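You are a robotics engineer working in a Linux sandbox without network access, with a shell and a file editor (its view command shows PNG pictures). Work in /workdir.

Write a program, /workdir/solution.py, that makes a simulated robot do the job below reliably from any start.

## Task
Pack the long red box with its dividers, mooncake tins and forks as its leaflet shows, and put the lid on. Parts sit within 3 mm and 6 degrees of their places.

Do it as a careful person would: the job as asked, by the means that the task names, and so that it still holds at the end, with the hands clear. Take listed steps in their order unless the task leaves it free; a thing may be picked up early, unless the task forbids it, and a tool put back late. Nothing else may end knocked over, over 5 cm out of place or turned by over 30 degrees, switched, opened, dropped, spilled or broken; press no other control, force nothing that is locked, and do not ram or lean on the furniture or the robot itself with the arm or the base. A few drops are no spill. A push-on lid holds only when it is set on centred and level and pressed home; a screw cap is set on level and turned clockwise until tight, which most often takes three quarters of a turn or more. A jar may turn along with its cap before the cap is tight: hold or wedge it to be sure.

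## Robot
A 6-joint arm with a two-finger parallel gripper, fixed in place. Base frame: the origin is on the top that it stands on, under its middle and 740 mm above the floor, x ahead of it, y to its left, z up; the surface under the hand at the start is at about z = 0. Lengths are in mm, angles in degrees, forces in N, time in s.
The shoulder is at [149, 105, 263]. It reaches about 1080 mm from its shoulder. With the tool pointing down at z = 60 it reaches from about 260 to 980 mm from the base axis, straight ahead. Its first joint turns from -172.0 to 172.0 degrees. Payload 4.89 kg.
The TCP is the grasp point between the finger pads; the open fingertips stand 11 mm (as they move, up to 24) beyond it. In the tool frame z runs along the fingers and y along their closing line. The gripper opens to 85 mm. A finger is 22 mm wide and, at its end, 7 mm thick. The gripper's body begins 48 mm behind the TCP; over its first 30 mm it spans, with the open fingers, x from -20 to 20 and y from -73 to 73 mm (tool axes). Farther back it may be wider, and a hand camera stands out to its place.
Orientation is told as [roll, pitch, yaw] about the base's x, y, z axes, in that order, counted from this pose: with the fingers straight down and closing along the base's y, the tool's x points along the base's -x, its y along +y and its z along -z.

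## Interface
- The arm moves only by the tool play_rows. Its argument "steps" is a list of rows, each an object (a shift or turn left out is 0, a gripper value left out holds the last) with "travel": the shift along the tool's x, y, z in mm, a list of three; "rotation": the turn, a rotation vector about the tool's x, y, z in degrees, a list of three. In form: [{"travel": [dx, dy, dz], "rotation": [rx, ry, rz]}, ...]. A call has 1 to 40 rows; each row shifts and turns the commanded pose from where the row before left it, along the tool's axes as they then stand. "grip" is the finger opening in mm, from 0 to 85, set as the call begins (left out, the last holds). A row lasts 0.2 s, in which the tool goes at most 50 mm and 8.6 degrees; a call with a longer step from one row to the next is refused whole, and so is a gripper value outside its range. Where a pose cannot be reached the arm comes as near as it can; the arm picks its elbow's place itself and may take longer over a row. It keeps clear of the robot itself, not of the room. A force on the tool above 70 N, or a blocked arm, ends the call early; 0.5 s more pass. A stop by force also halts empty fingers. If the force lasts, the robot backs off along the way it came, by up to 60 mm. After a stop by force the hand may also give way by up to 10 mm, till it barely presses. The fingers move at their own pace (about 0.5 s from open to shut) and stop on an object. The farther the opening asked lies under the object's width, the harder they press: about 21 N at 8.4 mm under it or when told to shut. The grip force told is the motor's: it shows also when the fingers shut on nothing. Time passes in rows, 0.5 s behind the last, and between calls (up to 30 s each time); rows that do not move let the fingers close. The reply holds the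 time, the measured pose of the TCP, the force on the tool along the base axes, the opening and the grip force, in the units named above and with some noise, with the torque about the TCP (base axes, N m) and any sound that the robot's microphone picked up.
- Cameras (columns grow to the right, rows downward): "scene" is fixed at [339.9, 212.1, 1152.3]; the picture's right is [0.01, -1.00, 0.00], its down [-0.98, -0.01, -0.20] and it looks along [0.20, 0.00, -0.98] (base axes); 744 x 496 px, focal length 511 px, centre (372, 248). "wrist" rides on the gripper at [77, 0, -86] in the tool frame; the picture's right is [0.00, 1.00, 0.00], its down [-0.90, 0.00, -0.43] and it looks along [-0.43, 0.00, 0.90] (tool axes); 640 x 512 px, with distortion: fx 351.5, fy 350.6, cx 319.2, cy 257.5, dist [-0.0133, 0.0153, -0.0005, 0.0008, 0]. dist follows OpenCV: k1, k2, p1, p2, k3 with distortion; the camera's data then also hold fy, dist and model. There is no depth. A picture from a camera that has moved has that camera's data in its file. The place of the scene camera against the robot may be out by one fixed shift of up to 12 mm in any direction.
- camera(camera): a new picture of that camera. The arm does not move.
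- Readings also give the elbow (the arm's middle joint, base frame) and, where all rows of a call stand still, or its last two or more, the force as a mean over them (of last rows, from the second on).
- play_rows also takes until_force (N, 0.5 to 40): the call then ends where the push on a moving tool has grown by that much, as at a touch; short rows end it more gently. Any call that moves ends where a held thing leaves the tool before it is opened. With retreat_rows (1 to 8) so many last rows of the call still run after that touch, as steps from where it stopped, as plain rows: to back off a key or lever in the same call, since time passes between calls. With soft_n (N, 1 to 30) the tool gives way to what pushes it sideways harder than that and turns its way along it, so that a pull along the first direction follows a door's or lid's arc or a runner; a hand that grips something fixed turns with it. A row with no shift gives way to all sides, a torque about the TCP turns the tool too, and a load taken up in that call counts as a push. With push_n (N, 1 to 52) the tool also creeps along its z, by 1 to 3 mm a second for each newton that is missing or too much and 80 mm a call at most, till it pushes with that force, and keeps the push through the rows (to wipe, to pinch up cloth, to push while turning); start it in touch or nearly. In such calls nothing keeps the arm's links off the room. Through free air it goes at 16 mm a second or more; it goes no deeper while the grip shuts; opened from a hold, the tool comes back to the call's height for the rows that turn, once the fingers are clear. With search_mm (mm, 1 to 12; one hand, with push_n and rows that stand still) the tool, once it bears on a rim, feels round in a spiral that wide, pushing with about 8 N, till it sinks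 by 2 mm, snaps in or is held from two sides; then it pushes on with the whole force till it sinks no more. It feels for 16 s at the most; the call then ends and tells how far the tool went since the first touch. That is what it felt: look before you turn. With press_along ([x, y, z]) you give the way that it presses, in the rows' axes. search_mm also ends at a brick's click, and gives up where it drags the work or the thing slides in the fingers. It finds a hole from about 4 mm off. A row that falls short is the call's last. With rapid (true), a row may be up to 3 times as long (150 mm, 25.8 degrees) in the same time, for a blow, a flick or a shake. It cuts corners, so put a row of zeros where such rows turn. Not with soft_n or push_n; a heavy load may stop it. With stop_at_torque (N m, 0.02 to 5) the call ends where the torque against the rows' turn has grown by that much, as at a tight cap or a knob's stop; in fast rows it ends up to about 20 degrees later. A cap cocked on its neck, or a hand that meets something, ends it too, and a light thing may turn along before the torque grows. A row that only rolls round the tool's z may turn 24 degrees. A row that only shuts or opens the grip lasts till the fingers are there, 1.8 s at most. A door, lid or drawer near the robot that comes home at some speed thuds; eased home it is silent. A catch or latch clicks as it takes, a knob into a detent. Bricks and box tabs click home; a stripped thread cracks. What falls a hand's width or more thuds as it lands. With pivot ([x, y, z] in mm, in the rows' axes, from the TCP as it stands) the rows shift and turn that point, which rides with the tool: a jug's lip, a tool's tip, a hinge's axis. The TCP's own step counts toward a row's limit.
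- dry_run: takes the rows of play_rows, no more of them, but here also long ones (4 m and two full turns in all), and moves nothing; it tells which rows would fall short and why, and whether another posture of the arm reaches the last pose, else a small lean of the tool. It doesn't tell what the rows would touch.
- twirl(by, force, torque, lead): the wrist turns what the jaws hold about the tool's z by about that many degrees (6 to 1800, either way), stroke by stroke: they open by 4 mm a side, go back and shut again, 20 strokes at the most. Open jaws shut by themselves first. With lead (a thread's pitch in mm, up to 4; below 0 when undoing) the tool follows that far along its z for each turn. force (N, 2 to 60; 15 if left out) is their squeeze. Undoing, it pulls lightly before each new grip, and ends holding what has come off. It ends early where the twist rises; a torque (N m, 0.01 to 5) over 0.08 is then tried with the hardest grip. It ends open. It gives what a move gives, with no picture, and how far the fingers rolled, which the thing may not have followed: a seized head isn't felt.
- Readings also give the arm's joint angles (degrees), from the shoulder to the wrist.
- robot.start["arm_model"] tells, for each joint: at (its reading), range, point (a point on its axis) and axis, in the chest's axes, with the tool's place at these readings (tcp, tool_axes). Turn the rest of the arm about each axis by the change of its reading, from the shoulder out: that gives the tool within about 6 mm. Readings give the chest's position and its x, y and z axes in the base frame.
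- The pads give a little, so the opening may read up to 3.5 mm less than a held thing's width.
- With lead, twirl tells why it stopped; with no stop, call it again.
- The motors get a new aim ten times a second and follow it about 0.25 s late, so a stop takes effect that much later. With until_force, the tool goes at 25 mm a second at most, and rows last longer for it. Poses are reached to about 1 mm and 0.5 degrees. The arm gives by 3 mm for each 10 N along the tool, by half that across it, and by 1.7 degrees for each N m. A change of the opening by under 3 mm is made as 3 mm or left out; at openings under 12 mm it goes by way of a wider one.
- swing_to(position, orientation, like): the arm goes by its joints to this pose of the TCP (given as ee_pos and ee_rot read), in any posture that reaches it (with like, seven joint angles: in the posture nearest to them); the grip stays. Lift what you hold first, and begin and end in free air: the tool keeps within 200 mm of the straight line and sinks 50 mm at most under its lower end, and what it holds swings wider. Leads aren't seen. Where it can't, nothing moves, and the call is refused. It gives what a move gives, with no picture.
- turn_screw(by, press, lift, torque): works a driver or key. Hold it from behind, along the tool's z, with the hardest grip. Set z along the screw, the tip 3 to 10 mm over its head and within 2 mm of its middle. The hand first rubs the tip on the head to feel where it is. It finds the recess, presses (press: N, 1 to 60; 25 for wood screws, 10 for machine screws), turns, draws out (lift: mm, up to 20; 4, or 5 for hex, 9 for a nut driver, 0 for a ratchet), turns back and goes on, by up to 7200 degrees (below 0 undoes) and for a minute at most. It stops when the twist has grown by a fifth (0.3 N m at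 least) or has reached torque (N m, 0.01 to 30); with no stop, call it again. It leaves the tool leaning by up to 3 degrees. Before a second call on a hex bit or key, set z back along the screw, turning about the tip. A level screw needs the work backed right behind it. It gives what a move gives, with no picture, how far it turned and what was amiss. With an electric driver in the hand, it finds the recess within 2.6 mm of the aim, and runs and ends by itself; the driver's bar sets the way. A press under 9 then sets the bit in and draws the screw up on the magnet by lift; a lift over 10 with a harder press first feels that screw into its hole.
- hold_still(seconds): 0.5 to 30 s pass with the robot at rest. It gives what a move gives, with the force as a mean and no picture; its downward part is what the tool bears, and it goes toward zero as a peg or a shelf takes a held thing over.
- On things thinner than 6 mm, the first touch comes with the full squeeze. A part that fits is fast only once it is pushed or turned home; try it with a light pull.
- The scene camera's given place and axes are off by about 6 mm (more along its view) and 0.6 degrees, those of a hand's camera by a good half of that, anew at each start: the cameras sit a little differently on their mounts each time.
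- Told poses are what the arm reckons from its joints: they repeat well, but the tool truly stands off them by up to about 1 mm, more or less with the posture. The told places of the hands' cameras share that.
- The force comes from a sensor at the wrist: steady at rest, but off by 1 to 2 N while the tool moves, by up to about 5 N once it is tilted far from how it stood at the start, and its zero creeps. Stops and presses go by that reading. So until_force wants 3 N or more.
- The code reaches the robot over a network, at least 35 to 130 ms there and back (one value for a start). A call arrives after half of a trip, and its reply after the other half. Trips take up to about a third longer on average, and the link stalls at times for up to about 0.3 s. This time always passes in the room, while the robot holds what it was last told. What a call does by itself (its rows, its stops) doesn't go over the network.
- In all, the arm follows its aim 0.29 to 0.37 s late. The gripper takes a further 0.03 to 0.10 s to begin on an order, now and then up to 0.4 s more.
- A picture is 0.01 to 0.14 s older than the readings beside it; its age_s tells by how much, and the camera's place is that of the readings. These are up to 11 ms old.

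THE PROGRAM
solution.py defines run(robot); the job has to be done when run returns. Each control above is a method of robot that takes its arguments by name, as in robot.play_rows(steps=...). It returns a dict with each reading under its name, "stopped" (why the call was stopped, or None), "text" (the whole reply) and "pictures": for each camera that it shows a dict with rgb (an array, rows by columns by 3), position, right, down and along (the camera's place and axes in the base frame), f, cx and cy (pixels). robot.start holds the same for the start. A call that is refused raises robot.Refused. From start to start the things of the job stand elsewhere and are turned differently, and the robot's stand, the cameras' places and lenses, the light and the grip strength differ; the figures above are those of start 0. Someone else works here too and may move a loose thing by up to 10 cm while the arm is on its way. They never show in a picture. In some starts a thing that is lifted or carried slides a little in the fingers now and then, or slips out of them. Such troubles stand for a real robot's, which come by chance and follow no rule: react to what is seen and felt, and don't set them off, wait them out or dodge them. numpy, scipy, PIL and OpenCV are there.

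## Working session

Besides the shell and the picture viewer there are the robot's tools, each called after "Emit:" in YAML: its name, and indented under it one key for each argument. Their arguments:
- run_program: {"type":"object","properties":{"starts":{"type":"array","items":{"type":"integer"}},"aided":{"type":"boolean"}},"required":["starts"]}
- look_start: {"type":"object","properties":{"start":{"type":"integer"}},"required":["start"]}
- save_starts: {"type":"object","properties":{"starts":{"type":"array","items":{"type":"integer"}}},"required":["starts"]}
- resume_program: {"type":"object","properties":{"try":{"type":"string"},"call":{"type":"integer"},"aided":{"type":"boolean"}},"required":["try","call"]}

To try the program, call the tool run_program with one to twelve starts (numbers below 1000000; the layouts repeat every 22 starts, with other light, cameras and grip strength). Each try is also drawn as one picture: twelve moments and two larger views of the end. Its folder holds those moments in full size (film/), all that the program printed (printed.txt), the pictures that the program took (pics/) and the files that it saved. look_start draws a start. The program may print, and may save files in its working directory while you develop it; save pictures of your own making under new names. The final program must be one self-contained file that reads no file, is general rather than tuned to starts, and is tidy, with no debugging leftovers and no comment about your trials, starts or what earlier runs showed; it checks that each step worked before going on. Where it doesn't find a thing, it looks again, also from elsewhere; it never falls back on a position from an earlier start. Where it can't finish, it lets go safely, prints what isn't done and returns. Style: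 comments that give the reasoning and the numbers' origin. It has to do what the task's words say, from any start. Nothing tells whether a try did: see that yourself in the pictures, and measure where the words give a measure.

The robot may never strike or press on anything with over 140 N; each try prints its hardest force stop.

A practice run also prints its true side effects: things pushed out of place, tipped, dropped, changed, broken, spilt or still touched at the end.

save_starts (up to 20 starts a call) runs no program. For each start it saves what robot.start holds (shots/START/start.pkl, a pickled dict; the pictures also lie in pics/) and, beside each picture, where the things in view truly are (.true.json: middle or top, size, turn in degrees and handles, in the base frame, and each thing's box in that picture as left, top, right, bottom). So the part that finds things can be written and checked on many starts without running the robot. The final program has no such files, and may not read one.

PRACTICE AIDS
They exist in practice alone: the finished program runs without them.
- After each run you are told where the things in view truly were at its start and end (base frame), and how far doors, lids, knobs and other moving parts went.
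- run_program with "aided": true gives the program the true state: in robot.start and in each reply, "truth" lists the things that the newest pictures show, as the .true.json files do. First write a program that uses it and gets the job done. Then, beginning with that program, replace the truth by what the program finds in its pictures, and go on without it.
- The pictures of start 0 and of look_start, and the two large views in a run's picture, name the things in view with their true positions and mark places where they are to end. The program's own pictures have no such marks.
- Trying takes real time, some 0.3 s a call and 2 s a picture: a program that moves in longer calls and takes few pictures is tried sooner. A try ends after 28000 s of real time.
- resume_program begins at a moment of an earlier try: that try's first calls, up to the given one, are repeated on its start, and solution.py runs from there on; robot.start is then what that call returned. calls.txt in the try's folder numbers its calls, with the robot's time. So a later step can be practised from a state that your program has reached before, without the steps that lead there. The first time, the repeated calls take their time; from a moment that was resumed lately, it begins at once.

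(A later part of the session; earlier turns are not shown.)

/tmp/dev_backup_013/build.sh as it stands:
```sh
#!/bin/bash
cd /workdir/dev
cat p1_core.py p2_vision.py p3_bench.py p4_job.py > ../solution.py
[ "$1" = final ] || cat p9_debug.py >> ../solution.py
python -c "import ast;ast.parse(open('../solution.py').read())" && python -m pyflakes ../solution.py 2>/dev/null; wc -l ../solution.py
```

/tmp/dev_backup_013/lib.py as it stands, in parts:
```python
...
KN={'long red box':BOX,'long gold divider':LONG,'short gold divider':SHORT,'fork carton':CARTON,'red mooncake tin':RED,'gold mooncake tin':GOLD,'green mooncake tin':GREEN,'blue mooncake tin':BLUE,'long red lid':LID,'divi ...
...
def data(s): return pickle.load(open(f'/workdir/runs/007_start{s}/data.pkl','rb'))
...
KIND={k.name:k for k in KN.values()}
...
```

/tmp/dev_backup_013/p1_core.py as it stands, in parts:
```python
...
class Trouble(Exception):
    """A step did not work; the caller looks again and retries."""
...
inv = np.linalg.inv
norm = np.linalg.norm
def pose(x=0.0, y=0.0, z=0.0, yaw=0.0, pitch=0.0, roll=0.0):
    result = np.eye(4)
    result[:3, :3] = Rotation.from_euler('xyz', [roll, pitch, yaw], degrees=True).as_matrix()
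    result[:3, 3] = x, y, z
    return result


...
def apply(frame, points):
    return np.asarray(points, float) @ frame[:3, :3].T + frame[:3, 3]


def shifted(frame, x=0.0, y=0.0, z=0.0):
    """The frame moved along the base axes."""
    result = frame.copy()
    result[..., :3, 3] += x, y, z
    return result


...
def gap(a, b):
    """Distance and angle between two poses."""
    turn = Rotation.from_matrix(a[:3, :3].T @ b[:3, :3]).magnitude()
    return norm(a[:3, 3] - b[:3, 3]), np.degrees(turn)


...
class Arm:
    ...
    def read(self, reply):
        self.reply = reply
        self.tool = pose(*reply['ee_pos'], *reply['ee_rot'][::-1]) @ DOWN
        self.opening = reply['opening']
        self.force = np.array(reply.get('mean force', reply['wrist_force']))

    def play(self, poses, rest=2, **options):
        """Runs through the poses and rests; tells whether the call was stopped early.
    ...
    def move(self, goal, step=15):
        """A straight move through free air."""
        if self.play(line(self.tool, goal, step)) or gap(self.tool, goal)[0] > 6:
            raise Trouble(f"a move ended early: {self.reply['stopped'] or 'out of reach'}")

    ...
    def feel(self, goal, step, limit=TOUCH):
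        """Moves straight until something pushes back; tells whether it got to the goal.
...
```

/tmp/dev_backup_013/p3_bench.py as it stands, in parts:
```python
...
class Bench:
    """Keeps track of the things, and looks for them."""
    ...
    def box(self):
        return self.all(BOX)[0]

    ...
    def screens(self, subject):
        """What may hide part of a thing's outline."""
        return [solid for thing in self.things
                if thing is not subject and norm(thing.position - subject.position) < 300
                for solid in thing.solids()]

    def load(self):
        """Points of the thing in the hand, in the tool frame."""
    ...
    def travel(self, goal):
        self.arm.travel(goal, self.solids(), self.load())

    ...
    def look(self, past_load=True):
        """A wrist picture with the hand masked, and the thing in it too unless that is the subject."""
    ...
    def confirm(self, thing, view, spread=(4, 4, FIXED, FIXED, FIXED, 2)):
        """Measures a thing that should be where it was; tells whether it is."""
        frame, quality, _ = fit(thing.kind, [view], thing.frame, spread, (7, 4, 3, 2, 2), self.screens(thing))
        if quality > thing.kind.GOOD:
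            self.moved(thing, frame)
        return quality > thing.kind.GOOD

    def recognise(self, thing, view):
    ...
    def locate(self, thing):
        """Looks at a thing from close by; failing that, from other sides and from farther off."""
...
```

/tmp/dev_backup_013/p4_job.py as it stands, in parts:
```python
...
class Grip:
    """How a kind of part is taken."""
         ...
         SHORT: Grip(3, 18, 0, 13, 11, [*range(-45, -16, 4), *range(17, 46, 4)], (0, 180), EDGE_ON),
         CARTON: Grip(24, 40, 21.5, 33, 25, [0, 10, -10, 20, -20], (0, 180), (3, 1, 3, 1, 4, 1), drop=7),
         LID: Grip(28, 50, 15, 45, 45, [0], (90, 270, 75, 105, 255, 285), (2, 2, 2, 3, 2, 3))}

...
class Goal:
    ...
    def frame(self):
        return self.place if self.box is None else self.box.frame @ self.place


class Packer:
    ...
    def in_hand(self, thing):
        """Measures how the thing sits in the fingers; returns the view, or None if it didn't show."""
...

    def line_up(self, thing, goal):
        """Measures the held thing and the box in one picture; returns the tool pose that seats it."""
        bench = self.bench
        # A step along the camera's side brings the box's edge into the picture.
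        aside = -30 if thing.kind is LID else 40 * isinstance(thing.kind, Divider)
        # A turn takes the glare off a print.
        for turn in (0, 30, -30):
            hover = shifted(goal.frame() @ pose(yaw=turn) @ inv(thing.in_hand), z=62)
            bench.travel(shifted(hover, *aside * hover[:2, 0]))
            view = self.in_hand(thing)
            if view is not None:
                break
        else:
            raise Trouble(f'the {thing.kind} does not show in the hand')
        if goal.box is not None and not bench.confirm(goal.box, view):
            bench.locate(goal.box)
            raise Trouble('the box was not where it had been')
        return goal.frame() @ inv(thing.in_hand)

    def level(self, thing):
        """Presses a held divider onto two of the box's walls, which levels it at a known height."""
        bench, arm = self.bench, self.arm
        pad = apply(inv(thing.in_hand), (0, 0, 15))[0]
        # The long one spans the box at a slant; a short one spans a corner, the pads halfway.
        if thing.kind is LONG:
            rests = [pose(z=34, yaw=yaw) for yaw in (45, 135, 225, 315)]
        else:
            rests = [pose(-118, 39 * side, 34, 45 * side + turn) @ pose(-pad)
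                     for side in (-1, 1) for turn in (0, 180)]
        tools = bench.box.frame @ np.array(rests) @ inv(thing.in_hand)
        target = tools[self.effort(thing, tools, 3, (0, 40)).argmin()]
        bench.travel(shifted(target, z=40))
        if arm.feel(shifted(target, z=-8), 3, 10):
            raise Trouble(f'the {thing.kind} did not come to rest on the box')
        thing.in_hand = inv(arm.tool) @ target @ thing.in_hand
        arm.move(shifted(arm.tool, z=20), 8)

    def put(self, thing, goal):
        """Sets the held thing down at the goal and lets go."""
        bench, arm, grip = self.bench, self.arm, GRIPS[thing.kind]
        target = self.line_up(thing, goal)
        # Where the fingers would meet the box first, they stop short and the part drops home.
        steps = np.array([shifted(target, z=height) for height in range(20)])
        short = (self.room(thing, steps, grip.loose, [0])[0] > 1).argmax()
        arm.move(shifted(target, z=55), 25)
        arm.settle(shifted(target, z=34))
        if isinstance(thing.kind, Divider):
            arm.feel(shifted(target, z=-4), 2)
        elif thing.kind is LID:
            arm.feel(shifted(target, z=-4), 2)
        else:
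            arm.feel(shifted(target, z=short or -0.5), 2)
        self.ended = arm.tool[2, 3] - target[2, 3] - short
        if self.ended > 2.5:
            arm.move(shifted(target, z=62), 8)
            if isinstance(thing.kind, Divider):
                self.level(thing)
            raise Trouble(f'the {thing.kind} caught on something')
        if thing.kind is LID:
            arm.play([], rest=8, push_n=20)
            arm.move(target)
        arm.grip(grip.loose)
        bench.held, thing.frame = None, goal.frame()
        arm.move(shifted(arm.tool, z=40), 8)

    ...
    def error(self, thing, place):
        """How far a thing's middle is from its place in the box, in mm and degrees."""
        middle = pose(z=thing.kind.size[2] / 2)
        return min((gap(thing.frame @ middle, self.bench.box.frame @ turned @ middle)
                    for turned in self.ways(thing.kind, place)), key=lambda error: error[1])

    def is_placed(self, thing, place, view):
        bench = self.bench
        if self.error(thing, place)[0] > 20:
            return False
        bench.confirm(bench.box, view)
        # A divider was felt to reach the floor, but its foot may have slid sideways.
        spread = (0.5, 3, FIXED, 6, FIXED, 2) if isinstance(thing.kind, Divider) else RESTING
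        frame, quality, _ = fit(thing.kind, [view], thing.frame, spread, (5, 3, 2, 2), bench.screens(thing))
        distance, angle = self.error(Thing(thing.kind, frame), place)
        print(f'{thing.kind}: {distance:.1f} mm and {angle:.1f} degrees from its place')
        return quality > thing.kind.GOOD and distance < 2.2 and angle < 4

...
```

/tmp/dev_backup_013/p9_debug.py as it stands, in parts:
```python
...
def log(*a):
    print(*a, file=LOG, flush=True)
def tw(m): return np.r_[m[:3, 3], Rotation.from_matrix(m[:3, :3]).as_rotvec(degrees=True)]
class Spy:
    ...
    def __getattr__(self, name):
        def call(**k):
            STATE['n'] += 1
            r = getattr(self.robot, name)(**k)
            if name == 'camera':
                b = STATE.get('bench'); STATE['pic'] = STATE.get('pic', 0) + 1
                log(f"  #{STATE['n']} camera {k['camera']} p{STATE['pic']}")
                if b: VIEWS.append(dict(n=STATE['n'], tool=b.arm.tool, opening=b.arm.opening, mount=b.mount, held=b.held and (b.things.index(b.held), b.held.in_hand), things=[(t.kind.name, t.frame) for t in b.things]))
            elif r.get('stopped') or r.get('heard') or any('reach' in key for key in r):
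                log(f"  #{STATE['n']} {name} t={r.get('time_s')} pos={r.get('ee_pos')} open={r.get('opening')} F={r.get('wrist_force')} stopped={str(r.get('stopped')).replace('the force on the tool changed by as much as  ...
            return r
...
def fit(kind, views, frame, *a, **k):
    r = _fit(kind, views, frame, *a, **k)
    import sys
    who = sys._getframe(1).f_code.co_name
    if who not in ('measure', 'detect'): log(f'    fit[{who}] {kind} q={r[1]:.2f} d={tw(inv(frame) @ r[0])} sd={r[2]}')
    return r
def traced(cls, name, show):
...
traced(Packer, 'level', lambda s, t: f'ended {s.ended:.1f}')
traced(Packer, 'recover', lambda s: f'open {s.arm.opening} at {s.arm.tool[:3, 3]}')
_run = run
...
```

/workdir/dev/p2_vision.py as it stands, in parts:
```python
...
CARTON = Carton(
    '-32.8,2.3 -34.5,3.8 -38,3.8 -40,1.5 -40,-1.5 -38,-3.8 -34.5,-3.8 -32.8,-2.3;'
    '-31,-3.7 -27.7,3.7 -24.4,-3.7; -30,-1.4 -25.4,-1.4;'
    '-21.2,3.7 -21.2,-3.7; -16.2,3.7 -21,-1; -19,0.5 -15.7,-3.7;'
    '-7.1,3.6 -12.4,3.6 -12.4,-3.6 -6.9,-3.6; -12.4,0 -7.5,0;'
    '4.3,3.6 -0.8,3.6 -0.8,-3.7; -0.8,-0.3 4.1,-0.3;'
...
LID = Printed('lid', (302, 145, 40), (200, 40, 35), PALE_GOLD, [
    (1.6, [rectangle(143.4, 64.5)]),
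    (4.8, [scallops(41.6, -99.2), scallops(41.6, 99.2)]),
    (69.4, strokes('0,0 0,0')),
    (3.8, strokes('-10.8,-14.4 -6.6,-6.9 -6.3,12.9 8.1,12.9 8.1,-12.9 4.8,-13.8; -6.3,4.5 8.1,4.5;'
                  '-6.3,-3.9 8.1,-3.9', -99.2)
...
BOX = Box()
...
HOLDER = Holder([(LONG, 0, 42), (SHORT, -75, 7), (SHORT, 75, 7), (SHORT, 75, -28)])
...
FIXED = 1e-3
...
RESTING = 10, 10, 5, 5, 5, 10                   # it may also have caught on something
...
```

```bash
cd /workdir/dev && python - <<'EOF'
def sub(f,a,b,n=1):
    s=open(f).read(); assert s.count(a)>=1,(f,a); assert n==0 or s.count(a)==n,(f,a,s.count(a)); open(f,'w').write(s.replace(a,b))
f='p3_bench.py'
sub(f,'''        frame, quality, _ = fit(thing.kind, [view], thing.frame, spread, (7, 4, 3, 2, 2), self.screens(thing))
        if quality > thing.kind.GOOD:
            self.moved(thing, frame)
        return quality > thing.kind.GOOD
''','''        frame, quality, error = fit(thing.kind, [view], thing.frame, spread, (7, 4, 3, 2, 2),
                                    self.screens(thing))
        # A divider's slot fixes it lengthwise; the box has to show an end.
        if quality < thing.kind.GOOD or thing.kind is BOX and error[0] > 0.6:
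            return False
        self.moved(thing, frame)
        return True
''')
f='p4_job.py'
sub(f,"(3, 1, 3, 1, 4, 1), drop=7","(3, 1, 3, FIXED, 4, 1), drop=7")
sub(f,"LID: Grip(28, 50, 15, 45, 45, [0], (90, 270, 75, 105, 255, 285)","LID: Grip(28, 50, 15, 45, 45, [0], (90, 270)")
s=open(f).read()
a=s.index("    def line_up("); b=s.index("    def level(")
s=s[:a]+'''    def hover(self, thing, goal, aside=0, turn=0):
        """Takes the held thing over its goal, or that far to the camera's side of it."""
        # From higher up, the box's ends show beside the lid.
        tool = shifted(goal.frame() @ pose(yaw=turn) @ inv(thing.in_hand), z=85 if thing.kind is LID else 62)
        self.bench.travel(shifted(tool, *aside * tool[:2, 0]))

    def line_up(self, thing, goal):
        """Measures the held thing and the box from over the goal; returns the tool pose that seats it."""
        bench, is_divider = self.bench, isinstance(thing.kind, Divider)
        # A divider's end shows best against the box's dark floor, and the lid has to leave part
        # of the box in sight.  A turn takes the glare off a print.
        for turn in (0, 30, -30):
            self.hover(thing, goal, -33 * (is_divider or thing.kind is LID), turn)
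            view = self.in_hand(thing)
            if view is not None:
                break
        else:
            raise Trouble(f'the {thing.kind} does not show in the hand')
        if goal.box is not None:
            if is_divider:
                self.hover(thing, goal, 40)
                view = bench.look()
            if not bench.confirm(goal.box, view):
                before = goal.box.frame
                bench.locate(goal.box)
                if gap(before, goal.box.frame)[0] > 3:
                    raise Trouble('the box has been moved')
                self.hover(thing, goal)
        return goal.frame() @ inv(thing.in_hand)

'''+s[b:]
open(f,'w').write(s)
sub(f,'''        elif thing.kind is LID:
            arm.feel(shifted(target, z=-4), 2)
''','''        elif thing.kind is LID:
            arm.feel(shifted(target, z=-4), 2)
''')
sub(f,'''            arm.play([], rest=8, push_n=20)
            arm.move(target)
''','''            # The arm gives by 3 mm for each 10 N, so this presses the lid home.
            arm.feel(shifted(target, z=-10), 2, 15)
            arm.move(target)
''')
sub(f,'''        spread = (0.5, 3, FIXED, 6, FIXED, 2) if isinstance(thing.kind, Divider) else RESTING
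''','''        spread = (0.5, 3, FIXED, 6, FIXED, 2) if isinstance(thing.kind, Divider) else RESTING
        if thing.kind is CARTON:
            spread = 10, 10, 5, FIXED, 5, 10
''')
f='p9_debug.py'
sub(f,"mount=b.mount, held=","truth=r.get('truth'), t=b.arm.reply['time_s'], mount=b.mount, held=")
sub(f,"traced(Packer, 'recover'","""_moved = Bench.moved
def moved(self, thing, frame):
    if gap(thing.frame, frame)[0] > 8: log(f'  MOVED {thing.kind} {tw(inv(thing.frame) @ frame)}')
    _moved(self, thing, frame)
Bench.moved = moved
traced(Packer, 'recover'""")
EOF
./build.sh; python - <<'EOF'
import pickle
d=pickle.load(open('/workdir/runs/007_start4/data.pkl','rb'))
for t in d['shots'][0]['truth'][:3]: print(t)
EOF
```

```text
1722 ../solution.py
{'name': 'long red box', 'centre': [396.0, -155.0, 17.0], 'size': [302.0, 145.0, 34.0], 'yaw': 7.0, 'tilt': 0, 'foot_top_z': [0.0, 34.0]}
{'name': 'long gold divider', 'centre': [190.0, -375.0, 18.0], 'size': [254.0, 3.0, 26.0], 'yaw': -87.0, 'tilt': 0, 'foot_top_z': [5.0, 31.0]}
{'name': 'short gold divider', 'centre': [152.0, -302.0, 18.0], 'size': [128.0, 3.0, 26.0], 'yaw': -87.0, 'tilt': 0, 'foot_top_z': [5.0, 31.0]}
```

Emit:
run_program:
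  starts: [4,5,6,7,8,9]
  aided: true

```text
start 4: the program ran to its end; ended at 852 s after 458 calls; force stops 0; side effects: none; picture: runs/015_start4/film.png
truly, at the start (base frame, mm): long red box middle [396.0, -155.0, 17.0], turned 7.0 degrees; long gold divider middle [190.0, -375.0, 18.0], turned -87.0 degrees; short gold divider middle [152.0, -302.0, 18.0], turned -87.0 degrees; short gold divider middle [158.0, -452.0, 18.0], turned -87.0 degrees; short gold divider middle [123.0, -453.0, 18.0], turned -87.0 degrees; fork carton middle [45.0, -398.0, 19.0], turned -9.0 degrees; red mooncake tin middle [665.0, -465.0, 21.0], turned -116.0 degrees; red mooncake tin middle [648.0, -237.0, 21.0], turned 2.0 degrees; gold mooncake tin middle [743.0, -71.0, 21.0], turned -147.0 degrees; gold mooncake tin middle [789.0, -369.0, 21.0], turned -41.0 degrees; green mooncake tin middle [514.0, -316.0, 21.0], turned -114.0 degrees; green mooncake tin middle [757.0, -459.0, 21.0], turned 61.0 degrees; blue mooncake tin middle [939.0, -368.0, 21.0], turned -101.0 degrees; blue mooncake tin middle [699.0, -580.0, 21.0], turned -2.0 degrees; long red lid middle [398.0, -449.0, 32.0], turned 177.0 degrees; divider holder middle [148.0, -377.0, 7.0], turned -177.0 degrees
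truly, at the end (base frame, mm): long red box middle [396.0, -155.0, 17.0], turned 7.0 degrees; long red lid middle [396.0, -156.0, 44.0], turned 6.0 degrees; divider holder middle [148.0, -377.0, 7.0], turned -177.0 degrees
long divider: 0.0 mm and 0.0 degrees from its place
short divider: 0.4 mm and 0.2 degrees from its place
short divider: 0.2 mm and 0.0 degrees from its place
short divider: 1.0 mm and 0.2 degrees from its place
gold tin: 0.6 mm and 0.7 degrees from its place
gold tin: 0.5 mm and 0.6 degrees from its place
red tin: 0.7 mm and 0.7 degrees from its place
red tin: 0.6 mm and 0.9 degrees from its place
blue tin: 0.8 mm and 0.4 degrees from its place
blue tin: 1.0 mm and 0.4 degrees from its place
green tin: 0.5 mm and 0.6 degrees from its place
Trying again: a move ended early: stopped in row 6: the held thing left the tool; the commanded pose is now the measured one
green tin: 0.8 mm and 0.7 degrees from its place
fork carton: 0.9 mm and 0.2 degrees from its place
lid: 0.6 mm and 0.8 degrees from its place

start 5: the program ran to its end; ended at 148 s after 84 calls; force stops 0; side effects: moon long is still touched; picture: runs/015_start5/film.png
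truly, at the start (base frame, mm): long red box middle [150.0, -442.0, 17.0], turned -47.0 degrees; long gold divider middle [255.0, -659.0, 18.0], turned 3.0 degrees; short gold divider middle [182.0, -698.0, 18.0], turned 3.0 degrees; short gold divider middle [331.0, -690.0, 18.0], turned 3.0 degrees; short gold divider middle [333.0, -725.0, 18.0], turned 3.0 degrees; fork carton middle [184.0, -738.0, 28.0], turned -87.0 degrees; red mooncake tin middle [445.0, -169.0, 21.0], turned 79.0 degrees; red mooncake tin middle [368.0, -75.0, 21.0], turned 26.0 degrees; gold mooncake tin middle [243.0, -65.0, 21.0], turned 174.0 degrees; gold mooncake tin middle [359.0, -173.0, 21.0], turned -9.0 degrees; green mooncake tin middle [207.0, 80.0, 21.0], turned -180.0 degrees; green mooncake tin middle [251.0, -195.0, 21.0], turned -63.0 degrees; blue mooncake tin middle [444.0, 108.0, 21.0], turned 123.0 degrees; blue mooncake tin middle [533.0, -97.0, 21.0], turned 110.0 degrees; long red lid middle [431.0, -397.0, 32.0], turned 102.0 degrees; divider holder middle [257.0, -701.0, 7.0], turned -87.0 degrees
truly, at the end (base frame, mm): long red box middle [150.0, -442.0, 17.0], turned -47.0 degrees; long gold divider middle [114.0, -430.0, 123.0], turned -48.0 degrees; short gold divider middle [182.0, -698.0, 18.0], turned 3.0 degrees; short gold divider middle [331.0, -690.0, 18.0], turned 3.0 degrees; short gold divider middle [333.0, -725.0, 18.0], turned 3.0 degrees; fork carton middle [184.0, -738.0, 28.0], turned -87.0 degrees; red mooncake tin middle [445.0, -169.0, 21.0], turned 79.0 degrees; red mooncake tin middle [368.0, -75.0, 21.0], turned 26.0 degrees; gold mooncake tin middle [243.0, -65.0, 21.0], turned 174.0 degrees; gold mooncake tin middle [359.0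, -173.0, 21.0], turned -9.0 degrees; green mooncake tin middle [207.0, 80.0, 21.0], turned -180.0 degrees; green mooncake tin middle [251.0, -195.0, 21.0], turned -63.0 degrees; blue mooncake tin middle [444.0, 108.0, 21.0], turned 123.0 degrees; blue mooncake tin middle [533.0, -97.0, 21.0], turned 110.0 degrees; long red lid middle [431.0, -397.0, 32.0], turned 102.0 degrees; divider holder middle [257.0, -701.0, 7.0], turned -87.0 degrees
Trying again: a move ended early: out of reach
Trying again: a move ended early: out of reach
Trying again: a move ended early: out of reach
Trying again: a move ended early: out of reach
Trying again: a move ended early: out of reach
Trying again: a move ended early: out of reach
Trying again: a move ended early: out of reach
Trying again: a move ended early: out of reach
Not done: the long divider is not in its place

start 6: the program ran to its end; ended at 717 s after 414 calls; force stops 0; side effects: none; picture: runs/015_start6/film.png
truly, at the start (base frame, mm): long red box middle [392.0, -59.0, 17.0], turned -39.0 degrees; long gold divider middle [542.0, -222.0, 18.0], turned 49.0 degrees; short gold divider middle [520.0, -302.0, 18.0], turned 49.0 degrees; short gold divider middle [618.0, -188.0, 18.0], turned 49.0 degrees; short gold divider middle [644.0, -211.0, 18.0], turned 49.0 degrees; fork carton middle [550.0, -328.0, 28.0], turned -41.0 degrees; red mooncake tin middle [266.0, 396.0, 21.0], turned -173.0 degrees; red mooncake tin middle [427.0, 265.0, 21.0], turned -66.0 degrees; gold mooncake tin middle [284.0, 140.0, 21.0], turned -131.0 degrees; gold mooncake tin middle [472.0, 484.0, 21.0], turned 129.0 degrees; green mooncake tin middle [404.0, 382.0, 21.0], turned 95.0 degrees; green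 mooncake tin middle [350.0, 223.0, 21.0], turned 66.0 degrees; blue mooncake tin middle [111.0, 439.0, 21.0], turned -20.0 degrees; blue mooncake tin middle [-33.0, 217.0, 21.0], turned -156.0 degrees; long red lid middle [541.0, 79.0, 32.0], turned -45.0 degrees
truly, at the end (base frame, mm): long red box middle [392.0, -58.0, 17.0], turned -39.0 degrees; long red lid middle [391.0, -59.0, 44.0], turned -39.0 degrees; divider holder middle [574.0, -249.0, 7.0], turned -41.0 degrees; lantern post middle [700.0, -318.0, 53.0], turned -45.0 degrees; gift set leaflet middle [764.0, 161.0, 133.0], turned -38.0 degrees; lantern post middle [749.0, -269.0, 53.0], turned -45.0 degrees
long divider: 0.5 mm and 0.2 degrees from its place
short divider: 0.1 mm and 0.2 degrees from its place
short divider: 0.8 mm and 0.5 degrees from its place
short divider: 0.3 mm and 0.3 degrees from its place
gold tin: 1.0 mm and 0.3 degrees from its place
gold tin: 1.0 mm and 0.5 degrees from its place
red tin: 0.2 mm and 1.1 degrees from its place
red tin: 1.6 mm and 2.6 degrees from its place
blue tin: 0.7 mm and 0.6 degrees from its place
blue tin: 1.3 mm and 0.4 degrees from its place
green tin: 0.4 mm and 0.4 degrees from its place
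green tin: 1.1 mm and 0.4 degrees from its place
fork carton: 1.4 mm and 0.0 degrees from its place
lid: 0.8 mm and 0.8 degrees from its place

start 7: the program ran to its end; ended at 789 s after 422 calls; force stops 0; side effects: none; picture: runs/015_start7/film.png
truly, at the start (base frame, mm): long red box middle [167.0, 483.0, 17.0], turned 48.0 degrees; long gold divider middle [307.0, 285.0, 18.0], turned -2.0 degrees; short gold divider middle [230.0, 253.0, 18.0], turned -2.0 degrees; short gold divider middle [380.0, 247.0, 18.0], turned -2.0 degrees; short gold divider middle [379.0, 212.0, 18.0], turned -2.0 degrees; fork carton middle [275.0, 143.0, 19.0], turned -93.0 degrees; red mooncake tin middle [445.0, 922.0, 21.0], turned -156.0 degrees; red mooncake tin middle [384.0, 704.0, 21.0], turned -110.0 degrees; gold mooncake tin middle [268.0, 836.0, 21.0], turned 165.0 degrees; gold mooncake tin middle [94.0, 899.0, 21.0], turned 122.0 degrees; green mooncake tin middle [282.0, 746.0, 21.0], turned -31.0 degrees; green mooncake tin middle [278.0, 960.0, 21.0], turned -85.0 degrees; blue mooncake tin middle [580.0, 722.0, 21.0], turned -95.0 degrees; blue mooncake tin middle [85.0, 695.0, 21.0], turned 17.0 degrees; long red lid middle [436.0, 502.0, 32.0], turned -92.0 degrees; gift set leaflet middle [653.0, 447.0, 133.0], turned -91.0 degrees
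truly, at the end (base frame, mm): long red box middle [168.0, 483.0, 17.0], turned 48.0 degrees; long red lid middle [168.0, 482.0, 44.0], turned 48.0 degrees; divider holder middle [305.0, 241.0, 7.0], turned -92.0 degrees
long divider: 0.3 mm and 0.3 degrees from its place
short divider: 0.6 mm and 0.1 degrees from its place
short divider: 1.2 mm and 0.4 degrees from its place
short divider: 0.3 mm and 0.2 degrees from its place
gold tin: 1.0 mm and 0.6 degrees from its place
gold tin: 0.6 mm and 0.5 degrees from its place
red tin: 0.9 mm and 1.0 degrees from its place
red tin: 0.7 mm and 1.0 degrees from its place
blue tin: 1.3 mm and 0.2 degrees from its place
blue tin: 0.8 mm and 0.7 degrees from its place
green tin: 0.4 mm and 0.4 degrees from its place
green tin: 1.4 mm and 1.0 degrees from its place
fork carton: 1.0 mm and 0.5 degrees from its place
lid: 1.0 mm and 1.1 degrees from its place

start 8: the program ran to its end; ended at 743 s after 412 calls; force stops 0; side effects: none; picture: runs/015_start8/film.png
truly, at the start (base frame, mm): long red box middle [504.0, -178.0, 17.0], turned 16.0 degrees; long gold divider middle [261.0, -245.0, 18.0], turned -77.0 degrees; short gold divider middle [210.0, -180.0, 18.0], turned -77.0 degrees; short gold divider middle [244.0, -326.0, 18.0], turned -77.0 degrees; short gold divider middle [210.0, -334.0, 18.0], turned -77.0 degrees; fork carton middle [171.0, -189.0, 28.0], turned -167.0 degrees; red mooncake tin middle [968.0, -141.0, 21.0], turned -28.0 degrees; red mooncake tin middle [691.0, -410.0, 21.0], turned -29.0 degrees; gold mooncake tin middle [768.0, -203.0, 21.0], turned 139.0 degrees; gold mooncake tin middle [858.0, -253.0, 21.0], turned -123.0 degrees; green mooncake tin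 middle [838.0, -471.0, 21.0], turned -41.0 degrees; green mooncake tin middle [1000.0, -322.0, 21.0], turned -14.0 degrees; blue mooncake tin middle [992.0, -449.0, 21.0], turned -79.0 degrees; blue mooncake tin middle [759.0, -313.0, 21.0], turned -4.0 degrees; long red lid middle [484.0, -440.0, 32.0], turned -180.0 degrees; gift set leaflet middle [432.0, -649.0, 133.0], turned -174.0 degrees
truly, at the end (base frame, mm): long red box middle [504.0, -178.0, 17.0], turned 16.0 degrees; long gold divider middle [488.0, -183.0, 19.0], turned 17.0 degrees; short gold divider middle [427.0, -201.0, 19.0], turned -74.0 degrees; short gold divider middle [489.0, -183.0, 19.0], turned -73.0 degrees; short gold divider middle [550.0, -165.0, 19.0], turned -73.0 degrees; fork carton middle [170.0, -190.0, 28.0], turned -167.0 degrees; red mooncake tin middle [406.0, -241.0, 27.0], turned 17.0 degrees; red mooncake tin middle [569.0, -125.0, 27.0], turned 16.0 degrees; gold mooncake tin middle [510.0, -142.0, 27.0], turned 17.0 degrees; gold mooncake tin middle [468.0, -223.0, 27.0], turned 16.0 degrees; green mooncake tin middle [449.0, -161.0, 27.0], turned 17.0 degrees; green mooncake tin middle [527.0, -205.0, 27.0], turned 16.0 degrees; blue mooncake tin middle [588.0, -188.0, 27.0], turned 15.0 degrees; blue mooncake tin middle [387.0, -179.0, 27.0], turned 16.0 degrees; long red lid middle [484.0, -440.0, 32.0], turned -180.0 degrees; divider holder middle [219.0, -255.0, 7.0], turned -167.0 degrees
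long divider: 0.3 mm and 0.2 degrees from its place
short divider: 0.0 mm and 0.1 degrees from its place
short divider: 0.2 mm and 0.2 degrees from its place
short divider: 0.7 mm and 0.2 degrees from its place
gold tin: 1.1 mm and 0.6 degrees from its place
gold tin: 0.6 mm and 0.5 degrees from its place
red tin: 1.6 mm and 0.7 degrees from its place
red tin: 0.5 mm and 0.7 degrees from its place
blue tin: 0.7 mm and 0.5 degrees from its place
blue tin: 1.4 mm and 1.6 degrees from its place
green tin: 1.0 mm and 0.6 degrees from its place
green tin: 1.2 mm and 0.6 degrees from its place
Trying again: the fork carton cannot be reached
Trying again: the fork carton cannot be reached
Trying again: the fork carton cannot be reached
Trying again: the fork carton cannot be reached
Trying again: the fork carton cannot be reached
Trying again: the fork carton cannot be reached
Trying again: the fork carton cannot be reached
Trying again: the fork carton cannot be reached
Not done: the fork carton is not in its place

start 9: the program ran to its end; ended at 738 s after 426 calls; force stops 0; side effects: none; picture: runs/015_start9/film.png
truly, at the start (base frame, mm): long red box middle [458.0, 225.0, 17.0], turned 142.0 degrees; long gold divider middle [434.0, -52.0, 18.0], turned -55.0 degrees; short gold divider middle [362.0, -11.0, 18.0], turned -55.0 degrees; short gold divider middle [448.0, -134.0, 18.0], turned -55.0 degrees; short gold divider middle [420.0, -154.0, 18.0], turned -55.0 degrees; fork carton middle [329.0, -34.0, 28.0], turned -145.0 degrees; red mooncake tin middle [985.0, 331.0, 21.0], turned -148.0 degrees; red mooncake tin middle [925.0, 424.0, 21.0], turned -133.0 degrees; gold mooncake tin middle [1002.0, 224.0, 21.0], turned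 -24.0 degrees; gold mooncake tin middle [822.0, 331.0, 21.0], turned 66.0 degrees; green mooncake tin middle [868.0, 247.0, 21.0], turned 12.0 degrees; green mooncake tin middle [758.0, 537.0, 21.0], turned 24.0 degrees; blue mooncake tin middle [556.0, 372.0, 21.0], turned -139.0 degrees; blue mooncake tin middle [939.0, 136.0, 21.0], turned -12.0 degrees; long red lid middle [695.0, 49.0, 32.0], turned -140.0 degrees; divider holder middle [399.0, -77.0, 7.0], turned -145.0 degrees
truly, at the end (base frame, mm): long red box middle [459.0, 226.0, 17.0], turned 142.0 degrees; long red lid middle [458.0, 226.0, 44.0], turned 142.0 degrees; divider holder middle [400.0, -77.0, 7.0], turned -145.0 degrees; lantern post middle [247.0, -134.0, 53.0], turned -135.0 degrees
Trying again: the long divider caught on something
long divider: 0.0 mm and 0.2 degrees from its place
short divider: 0.8 mm and 0.3 degrees from its place
short divider: 0.1 mm and 0.2 degrees from its place
short divider: 0.1 mm and 0.3 degrees from its place
gold tin: 1.3 mm and 0.5 degrees from its place
gold tin: 1.2 mm and 0.7 degrees from its place
red tin: 1.5 mm and 0.7 degrees from its place
red tin: 0.9 mm and 1.3 degrees from its place
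blue tin: 0.9 mm and 0.8 degrees from its place
blue tin: 1.1 mm and 0.5 degrees from its place
green tin: 0.7 mm and 0.5 degrees from its place
green tin: 1.7 mm and 1.6 degrees from its place
fork carton: 1.0 mm and 0.5 degrees from its place
lid: 1.1 mm and 0.7 degrees from its place
```

```bash
cd /workdir/dev && cat > an.py <<'EOF'
# usage: an.py run...  : from aided runs, list true moves of things that were not held, slides in the hand and final errors
import sys,pickle,numpy as np,re
from lib import KN,pose,inv,norm,wrap,yaw_of,apply,KIND,BOX,CARTON,HOLDER
np.set_printoptions(precision=0,suppress=True,linewidth=170)
for run in sys.argv[1:]:
    V=pickle.load(open(f'/workdir/runs/{run}/views.pkl','rb')); print('==',run)
    last={}; hand={}
    for p,v in enumerate(V,1):
        if not v.get('truth'): continue
        for t in v['truth']:
            c=np.array(t['centre']); k=KN.get(t['name'])
            if k is None:
                key=min([q for q in last if q[0]==t['name'] and norm(last[q][0]-c)<45] or [(t['name'],p,c[0])],key=lambda q:0)
                if key not in last and sum(q[0]==t['name'] for q in last)>=(2 if 'post' in t['name'] else 1): print(' p',p,'other new',t['name'],c)
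                last[key]=(c,t['yaw']); continue
            I=[i for i,(n,f) in enumerate(v['things']) if n==k.name]
            if not I: continue
            F={i:(v['tool']@v['held'][1] if v['held'] and v['held'][0]==i else v['things'][i][1]) for i in I}
            i=min(I,key=lambda i:norm(apply(F[i],[0,0,k.size[2]/2])-c)); held=v['held'] and v['held'][0]==i
            d=apply(inv(F[i]),c)-[0,0,(32 if k.name=='lid' else k.size[2]/2)]
            if p>30 and norm(d)>(2.5 if held else 6) or t['tilt']>3 and not held: print(' p',p,'t',v['t'],'held' if held else 'free',k.name,'off',d,'tilt',t['tilt'])
EOF
python an.py 015_start4 015_start6 015_start7 015_start8 015_start9 | head -70; grep -n "left the tool" -B6 -A14 ../runs/015_start4/log.txt | cut -c1-200 | head -40
```

```text
== 015_start4
 p 33 other new lantern post [ -20. -410.   53.]
 p 33 other new lantern post [ -90. -270.   53.]
 p 38 other new lantern post [ -90. -270.   53.]
 p 46 other new lantern post [ -90. -410.   53.]
 p 82 t 694.4 held green tin off [-0. -1. -7.] tilt 0
 p 83 t 696.6 held green tin off [-0.  0. -7.] tilt 0
== 015_start6
 p 49 t 273.5 free short divider off [-0.  0.  0.] tilt 4
 p 50 t 276.2 free short divider off [-0.  0.  0.] tilt 4
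 p 51 t 280.5 free short divider off [-0.  0.  0.] tilt 4
 p 52 t 297.2 free short divider off [-0.  0.  0.] tilt 4
 p 53 t 316.0 free short divider off [-0.  0.  0.] tilt 4
 p 54 t 319.8 free short divider off [-0.  1.  0.] tilt 4
 p 55 t 323.7 free short divider off [-0.  1.  0.] tilt 4
 p 56 t 342.9 free short divider off [-0.  1.  0.] tilt 4
 p 57 t 361.4 free short divider off [-0.  1. -0.] tilt 4
 p 58 t 364.7 free short divider off [-0.  1. -0.] tilt 4
 p 59 t 370.3 free short divider off [-0.  1. -0.] tilt 4
 p 60 t 386.4 free short divider off [-0.  1. -0.] tilt 4
 p 61 t 404.9 free short divider off [-0.  1. -0.] tilt 4
 p 62 t 408.9 free short divider off [-0.  1. -0.] tilt 4
 p 63 t 412.8 free short divider off [-0.  1. -0.] tilt 4
 p 64 t 432.4 free short divider off [-0.  1. -0.] tilt 4
 p 65 t 456.7 free short divider off [-0.  0. -0.] tilt 4
 p 66 t 460.1 free short divider off [-0.  0. -0.] tilt 4
 p 67 t 466.2 free short divider off [-0.  0. -0.] tilt 4
 p 68 t 486.3 free short divider off [-0.  0. -0.] tilt 4
 p 69 t 506.6 free short divider off [-0.  1. -0.] tilt 4
 p 70 t 510.4 free short divider off [-0.  1. -0.] tilt 4
 p 71 t 517.6 free short divider off [-0.  1. -0.] tilt 4
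 p 72 t 531.2 free short divider off [-0.  1. -0.] tilt 4
 p 73 t 549.7 free short divider off [-0.  0. -0.] tilt 4
 p 74 t 552.7 free short divider off [-0.  0. -0.] tilt 4
 p 75 t 556.4 free short divider off [-0.  0. -0.] tilt 4
 p 76 t 573.4 free short divider off [-0.  0. -0.] tilt 4
 p 77 t 592.0 free short divider off [-0.  1. -0.] tilt 4
 p 78 t 595.4 free short divider off [-1.  1. -0.] tilt 4
 p 79 t 599.0 free short divider off [-1.  1. -0.] tilt 4
 p 80 t 616.6 free short divider off [-1.  1. -0.] tilt 4
 p 81 t 635.4 free short divider off [-1.  0. -0.] tilt 4
 p 82 t 638.2 free short divider off [-0.  1. -0.] tilt 4
 p 83 t 642.1 free short divider off [-0.  1. -0.] tilt 4
 p 84 t 656.9 free short divider off [-0.  1. -0.] tilt 4
 p 85 t 671.7 free short divider off [-0.  1. -0.] tilt 4
 p 86 t 674.2 free short divider off [-0.  1. -0.] tilt 4
 p 87 t 677.5 free short divider off [-0.  1. -0.] tilt 4
 p 88 t 692.6 free short divider off [-0.  1. -0.] tilt 4
== 015_start7
 p 47 t 304.2 free short divider off [-0.  1. -0.] tilt 4
 p 48 t 307.2 free short divider off [ 0.  0. -0.] tilt 4
 p 49 t 313.2 free short divider off [ 0.  0. -0.] tilt 4
 p 50 t 331.6 free short divider off [ 0.  0. -0.] tilt 4
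 p 51 t 350.9 free short divider off [ 0.  0. -0.] tilt 4
 p 52 t 354.0 free short divider off [ 0.  0. -0.] tilt 4
 p 53 t 359.3 free short divider off [ 0.  0. -0.] tilt 4
 p 54 t 376.5 free short divider off [ 0.  0. -0.] tilt 4
 p 55 t 395.6 free short divider off [ 1.  0. -0.] tilt 4
 p 56 t 398.8 free short divider off [ 1.  0. -0.] tilt 4
 p 57 t 405.2 free short divider off [ 1.  0. -0.] tilt 4
 p 58 t 424.1 free short divider off [ 1.  0. -0.] tilt 4
 p 59 t 443.3 free short divider off [ 0.  1. -0.] tilt 4
 p 60 t 448.0 free short divider off [ 0.  1. -0.] tilt 4
 p 61 t 451.8 free short divider off [ 0.  1. -0.] tilt 4
 p 62 t 471.3 free short divider off [ 0.  1. -0.] tilt 4
 p 63 t 490.7 free short divider off [ 0.  1. -0.] tilt 4
 p 64 t 493.9 free short divider off [ 0.  1. -0.] tilt 4
 p 65 t 498.4 free short divider off [ 0.  1. -0.] tilt 4
 p 66 t 514.0 free short divider off [ 0.  1. -0.] tilt 4
 p 67 t 529.1 free short divider off [ 1.  1. -0.] tilt 4
229-pack #342 t=638.8 cpu=68 green tin mount [ 2.2 -2.2  3.6  0.2 -0.1 -0. ]
230-locate #342 t=638.8 cpu=68 green tin at [ 758.1 -459.2    0. ] yaw 61.9
231-  #344 camera wrist p78
232-take #344 t=643.6 cpu=71 green tin at [ 756.8 -459.2   -0. ] yaw 61.1 hold [-0.   0.  51.4] yaw -30 lean 0
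233-  #347 camera wrist p79
234-    fit[confirm] green tin q=0.90 d=[ 0.  -0.3 -0.   0.   0.   0.1] sd=[0. 0. 0. 0. 0. 0.]
235:  #354 play_rows t=663.0 pos=[757.2, -459.3, 79.7] open=40.8 F=[-0.1, 0.5, -0.2] stopped=stopped in row 6: the held thing left the tool; the commanded pose is now the measured one heard=None []
236:  TROUBLE in take: a move ended early: stopped in row 6: the held thing left the tool; the commanded pose is now the measured one
237-recover #354 t=663.0 cpu=71 open 40.8 at [ 757.2 -459.3   79.7]
238-locate #356 t=666.6 cpu=71 green tin at [ 757.3 -459.3    0. ] yaw 61.1
239-  #359 camera wrist p80
240-take #359 t=671.0 cpu=74 green tin at [ 756.9 -459.2   -0. ] yaw 60.2 hold [-0.   0.  51.4] yaw -30 lean 0
241-  #362 camera wrist p81
242-    fit[confirm] green tin q=0.91 d=[ 0.1 -0.1 -0.  -0.   0.  -0. ] sd=[0. 0. 0. 0. 0. 0.]
243-put #369 t=691.2 cpu=74 open 51.3 grip 27.0
244-  #371 camera wrist p82
245-    fit[in_hand] green tin q=0.42 d=[  6.9  -9.8  -3.4 -12.  -10.   -5.5] sd=[0.  0.  0.1 0.1 0.1 0.1]
246-  #373 camera wrist p83
247-    fit[in_hand] green tin q=0.90 d=[ 0.2 -0.5 -7.3 -0.3 -0.4 -2.8] sd=[0.  0.  0.  0.  0.1 0. ]
248-    fit[confirm] box q=0.97 d=[ 0.5 -0.1  0.   0.  -0.  -0.1] sd=[0.1 0.1 0.  0.  0.  0.1]
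249-  put ended 0.3
250-locate #381 t=713.8 cpu=74 green tin at [ 415.4 -185.6    6. ] yaw 6.5
```

```bash
cd /workdir/dev && grep -n "^pack" -A26 ../runs/015_start5/log.txt | cut -c1-260 | head -40; grep -n "caught" -B14 -A8 ../runs/015_start9/log.txt | cut -c1-200; grep MOVED ../runs/015*/log.txt
```

```text
30:pack #40 t=66.6 cpu=20 long divider mount [-0.9  0.8  0.9  0.1  0.4 -0.3]
31-locate #40 t=66.6 cpu=20 long divider at [ 257.3 -657.2    5. ] yaw 2.9
32-  #42 camera wrist p22
33-    fit[confirm] long divider q=0.94 d=[-1.3 -1.3 -0.   0.   0.   0.3] sd=[0.1 0.  0.  0.  0.  0. ]
34-take #42 t=70.2 cpu=22 long divider at [ 256.1 -658.6    5. ] yaw 3.1 hold [-50.    0.   35.4] yaw 0 lean 0
35-  #45 camera wrist p23
36-    fit[confirm] long divider q=1.00 d=[-0.1 -0.2  0.   0.  -0.  -0. ] sd=[0.1 0.  0.  0.  0.  0. ]
37-put #52 t=89.9 cpu=22 open 2.9 grip 17.8
38-  #54 camera wrist p24
39-    fit[in_hand] long divider q=1.00 d=[-0.4  0.4  0.   0.   0.   0.2] sd=[0. 0. 0. 0. 0. 0.]
40-  #55 play_rows t=95.3 pos=[80.6, -393.4, 144.3] open=2.9 F=[-0.2, 0.1, -0.2] stopped=None heard=None [('out of reach, approached as far as the arm can', "row 9 (row 9: the arm would meet the robot's body; short by 4.0 mm and 0.0 degrees)")]
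41-  TROUBLE in put: a move ended early: out of reach
42-recover #55 t=95.3 cpu=22 open 2.9 at [  80.6 -393.4  144.3]
43-put #56 t=96.7 cpu=22 open 2.9 grip 18.3
44-  #58 camera wrist p25
45-    fit[in_hand] long divider q=0.98 d=[0.2 0.1 0.  0.  0.  0.1] sd=[0. 0. 0. 0. 0. 0.]
46-  #59 play_rows t=102.8 pos=[81.0, -392.9, 142.6] open=2.9 F=[-1.0, 0.3, 0.0] stopped=None heard=None [('out of reach, approached as far as the arm can', "row 10 (row 10: the arm would meet the robot's body; short by 23.0 mm and 0.0 degrees)")]
47-  TROUBLE in put: a move ended early: out of reach
48-recover #59 t=102.8 cpu=22 open 2.9 at [  81.  -392.9  142.6]
49-put #60 t=104.2 cpu=22 open 2.9 grip 18.3
50-  #62 camera wrist p26
51-    fit[in_hand] long divider q=0.96 d=[-0.2  0.1  0.   0.   0.   0. ] sd=[0. 0. 0. 0. 0. 0.]
52-  #63 play_rows t=110.1 pos=[81.5, -391.6, 142.8] open=2.9 F=[0.0, 0.1, -0.1] stopped=None heard=None [('out of reach, approached as far as the arm can', "row 10 (row 10: the arm would meet the robot's body; short by 23.0 mm and 0.0 degrees)")]
53-  TROUBLE in put: a move ended early: out of reach
54-recover #63 t=110.1 cpu=23 open 2.9 at [  81.5 -391.6  142.8]
55-put #64 t=111.5 cpu=23 open 2.9 grip 18.1
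56-  #66 camera wrist p27
38-    fit[confirm] long divider q=0.92 d=[-1.5 -1.3 -0.   0.  -0.   0.1] sd=[0.2 0.  0.  0.  0.  0. ]
39-take #49 t=90.8 cpu=31 long divider at [433.7 -52.2   5. ] yaw -55.0 hold [50.  -0.  35.4] yaw 180 lean 0
40-  #52 camera wrist p27
41-    fit[confirm] long divider q=1.00 d=[-0.2  0.  -0.   0.  -0.  -0. ] sd=[0.2 0.  0.  0.  0.  0. ]
42-put #59 t=108.8 cpu=31 open 2.9 grip 15.9
43-  #61 camera wrist p28
44-    fit[in_hand] long divider q=0.97 d=[ 1.2  0.1  0.  -0.   0.   0.1] sd=[0.1 0.  0.  0.  0.  0. ]
45-  #63 camera wrist p29
46-    fit[confirm] box q=0.99 d=[ 0.4  0.1 -0.  -0.  -0.  -0. ] sd=[0.  0.1 0.  0.  0.  0. ]
47-  #69 play_rows t=123.8 pos=[508.4, 184.7, 50.3] open=2.9 F=[0.4, 0.1, 1.0] stopped=stopped in row 15: FORCE heard=None []
48-  #70 play_rows t=124.9 pos=[508.4, 184.7, 50.3] open=2.9 F=[0.4, 0.3, 0.9] stopped=stopped in row 3: FORCE heard=None []
49-level #71 t=127.4 cpu=32 ended 9.4
50-  #73 play_rows t=133.6 pos=[463.9, 177.6, 68.6] open=2.9 F=[0.2, 0.2, 0.0] stopped=stopped in row 16: FORCE heard=None []
51-  #74 play_rows t=134.9 pos=[462.9, 177.4, 68.9] open=2.9 F=[0.6, 0.4, 1.0] stopped=stopped in row 4: FORCE heard=None []
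52:  TROUBLE in put: the long divider caught on something
53-recover #75 t=136.6 cpu=32 open 2.9 at [462.9 177.3  88.4]
54-put #76 t=138.3 cpu=32 open 2.9 grip 16.2
55-  #78 camera wrist p30
56-    fit[in_hand] long divider q=0.94 d=[-0.9 -0.6  0.  -0.   0.   0. ] sd=[0.1 0.  0.  0.  0.  0. ]
57-  #80 camera wrist p31
58-    fit[confirm] box q=0.99 d=[ 0.1  0.1  0.  -0.   0.  -0.1] sd=[0.  0.1 0.  0.  0.  0. ]
59-  #86 play_rows t=153.7 pos=[509.7, 184.6, 40.7] open=2.9 F=[0.0, 0.3, 1.2] stopped=stopped in row 19: FORCE heard=None []
60-  #87 play_rows t=154.9 pos=[508.5, 184.7, 40.7] open=2.9 F=[0.0, 0.1, 1.4] stopped=stopped in row 3: FORCE heard=None []
../runs/015_start8/log.txt:  MOVED red tin [ 5.2  7.1  0.   0.  -0.   0.3]
```

```bash
cd /workdir/dev && cat > an2.py <<'EOF'
import sys,pickle,numpy as np,re
from lib import KN,pose,inv,norm,wrap,yaw_of,apply,KIND,BOX,CARTON,HOLDER
np.set_printoptions(precision=0,suppress=True,linewidth=170)
for run in sys.argv[1:]:
    V=pickle.load(open(f'/workdir/runs/{run}/views.pkl','rb')); print('==',run)
    prev=None
    for p,v in enumerate(V,1):
        if not v.get('truth'): continue
        B=[f for n,f in v['things'] if n=='box']
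        if not B or p<20: continue
        o=[]
        for t in v['truth']:
            if 'divider' in t['name'] and 'holder' not in t['name'] and t['centre'][2]<22:
                c=apply(inv(B[0]),t['centre'])
                if abs(c[0])<100 and abs(c[1])<10: o.append((t['name'][0],int(round(c[0]/63.5+.25)),t['tilt'],round(c[0],1)))
        o.sort(); key=[x[:3] for x in o]
        if o and key!=prev and len(o)>=len(prev or []): print(p,[(a,t,x) for a,_,t,x in o]); prev=key
EOF
python an2.py 015_start4 015_start6 015_start7 015_start8 015_start9 | sed 's/np.float64//g'; grep -n "^pack.*short" -A16 ../runs/015_start6/log.txt | grep -v camera | cut -c1-150 | grep -v "^--" | head -50
```

```text
== 015_start4
34 [('l', 0, (-16.2))]
39 [('l', 0, (-15.7)), ('s', 0, (-79.0))]
44 [('l', 0, (-16.0)), ('s', 0, (-79.4)), ('s', 0, (-16.0))]
49 [('l', 0, (-15.5)), ('s', 0, (-78.9)), ('s', 0, (-15.5)), ('s', 0, (48.9))]
== 015_start6
34 [('l', 0, (-16.6))]
39 [('l', 0, (-14.9)), ('s', 0, (-78.9))]
44 [('l', 0, (-14.9)), ('s', 0, (-78.9)), ('s', 0, (-14.2))]
49 [('l', 0, (-16.1)), ('s', 3, (-80.1)), ('s', 4, (-15.5)), ('s', 0, (47.9))]
89 [('l', 0, (-16.1)), ('s', 2, (-80.1)), ('s', 3, (-15.5)), ('s', 0, (47.9))]
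== 015_start7
32 [('l', 0, (-16.2))]
37 [('l', 0, (-14.3)), ('s', 0, (-78.0))]
42 [('l', 0, (-14.5)), ('s', 0, (-78.2)), ('s', 0, (-13.8))]
47 [('l', 0, (-15.7)), ('s', 4, (-79.4)), ('s', 2, (-14.9)), ('s', 0, (48.7))]
== 015_start8
40 [('l', 0, (-16.4))]
45 [('l', 0, (-14.7)), ('s', 0, (-78.3))]
50 [('l', 0, (-15.1)), ('s', 0, (-78.7)), ('s', 0, (-15.1))]
55 [('l', 0, (-15.8)), ('s', 2, (-79.4)), ('s', 0, (-14.8)), ('s', 0, (48.8))]
== 015_start9
32 [('l', 0, (-15.2))]
37 [('l', 0, (-15.4)), ('s', 0, (-80.2))]
42 [('l', 0, (-15.9)), ('s', 0, (-80.7)), ('s', 0, (-15.9))]
47 [('l', 0, (-17.1)), ('s', 0, (-80.5)), ('s', 0, (-15.7)), ('s', 0, (47.0))]
60:pack #82 t=135.8 cpu=26 short divider mount [-1.9 -0.3 -1.5  0.4  0.1  0.3]
61-locate #82 t=135.8 cpu=26 short divider at [ 616.8 -189.1    5. ] yaw 49.3
63-    fit[confirm] short divider q=0.96 d=[ 0.8  0.1 -0.  -0.  -0.  -0.1] sd=[0.1 0.  0.  0.  0.  0.1]
64-take #84 t=138.5 cpu=27 short divider at [ 617.2 -188.5    5. ] yaw 49.2 hold [-27.5   0.   36.4] yaw 180 lean 6
66-    fit[confirm] short divider q=0.75 d=[-0.2  0.2 -0.  -0.  -0.   0.1] sd=[0.1 0.  0.  0.  0.  0. ]
67-put #94 t=156.0 cpu=27 open 2.6 grip 31.8
69-    fit[in_hand] short divider q=1.00 d=[ 1.9  0.1  0.   0.  -0.   0. ] sd=[0.1 0.1 0.  0.  0.  0.1]
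71-    fit[confirm] box q=1.00 d=[-0.2  0.1 -0.  -0.   0.   0. ] sd=[0.1 0.  0.  0.  0.  0. ]
72-  #104 play_rows t=176.5 pos=[347.7, 15.3, 41.5] open=2.6 F=[-0.3, 0.5, 2.4] stopped=stopped in row 19: FORCE heard=None []
73-  #105 play_rows t=177.6 pos=[347.8, 15.2, 41.5] open=2.6 F=[0.0, 0.2, 3.7] stopped=stopped in row 3: FORCE heard=None []
74-  put ended -0.2
75-locate #107 t=181.3 cpu=27 short divider at [329.3  -7.9   6. ] yaw -128.7
80:pack #110 t=185.0 cpu=28 short divider mount [-1.9 -0.3 -1.5  0.4  0.1  0.3]
81-locate #110 t=185.0 cpu=28 short divider at [ 519.  -302.8    5. ] yaw 49.3
83-    fit[confirm] short divider q=0.96 d=[ 1.7  0.5 -0.  -0.   0.   0.1] sd=[0.1 0.  0.  0.  0.  0.1]
84-take #112 t=187.9 cpu=28 short divider at [ 519.7 -301.2    5. ] yaw 49.4 hold [17.   0.  35.4] yaw 0 lean 0
86-    fit[confirm] short divider q=1.00 d=[ 0.1  0.3 -0.   0.   0.  -0. ] sd=[0.1 0.  0.  0.  0.  0. ]
87-put #122 t=204.6 cpu=28 open 2.6 grip 32.5
89-    fit[in_hand] short divider q=1.00 d=[-0.1  0.1 -0.  -0.   0.   0.1] sd=[0.  0.1 0.  0.  0.  0.1]
91-    fit[confirm] box q=0.99 d=[-0.2  0.4 -0.   0.   0.   0. ] sd=[0.1 0.  0.  0.  0.  0. ]
92-  #132 play_rows t=220.7 pos=[390.4, -34.4, 41.1] open=2.6 F=[0.9, 0.4, 0.9] stopped=stopped in row 20: FORCE heard=None []
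93-  #133 play_rows t=221.7 pos=[390.3, -34.4, 41.0] open=2.6 F=[0.6, 0.3, 0.0] stopped=stopped in row 2: FORCE heard=None []
94-  put ended -0.2
95-locate #135 t=226.2 cpu=28 short divider at [379.  -47.4   6. ] yaw 51.2
100:pack #138 t=229.7 cpu=28 short divider mount [-1.9 -0.3 -1.5  0.4  0.1  0.3]
101-locate #138 t=229.7 cpu=28 short divider at [ 643.3 -211.9    5. ] yaw 49.3
103-    fit[confirm] short divider q=1.00 d=[ 1.8  1.  -0.   0.   0.   0.2] sd=[0.1 0.  0.  0.  0.  0.1]
104-take #140 t=232.5 cpu=29 short divider at [ 643.8 -210.     5. ] yaw 49.5 hold [17.   0.  35.4] yaw 0 lean 0
106-    fit[confirm] short divider q=1.00 d=[-0.1 -0.2 -0.   0.   0.  -0.1] sd=[0.1 0.  0.  0.  0.  0. ]
107-put #150 t=249.2 cpu=29 open 2.6 grip 32.0
109-    fit[in_hand] short divider q=1.00 d=[-1.1 -0.1  0.  -0.  -0.  -0. ] sd=[0.1 0.1 0.  0.  0.  0.1]
111-    fit[confirm] box q=0.95 d=[-0.3  0.  -0.   0.  -0.   0. ] sd=[0.1 0.  0.  0.  0.  0. ]
112-  #160 play_rows t=265.2 pos=[439.7, -72.7, 41.8] open=2.6 F=[0.7, 0.7, 1.8] stopped=stopped in row 20: FORCE heard=None []
113-  #161 play_rows t=266.5 pos=[439.8, -72.8, 41.6] open=2.6 F=[0.5, 0.3, 1.0] stopped=stopped in row 4: FORCE heard=None []
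114-  put ended -0.1
115-locate #163 t=270.2 cpu=29 short divider at [428.3 -87.2   6. ] yaw 51.3
```

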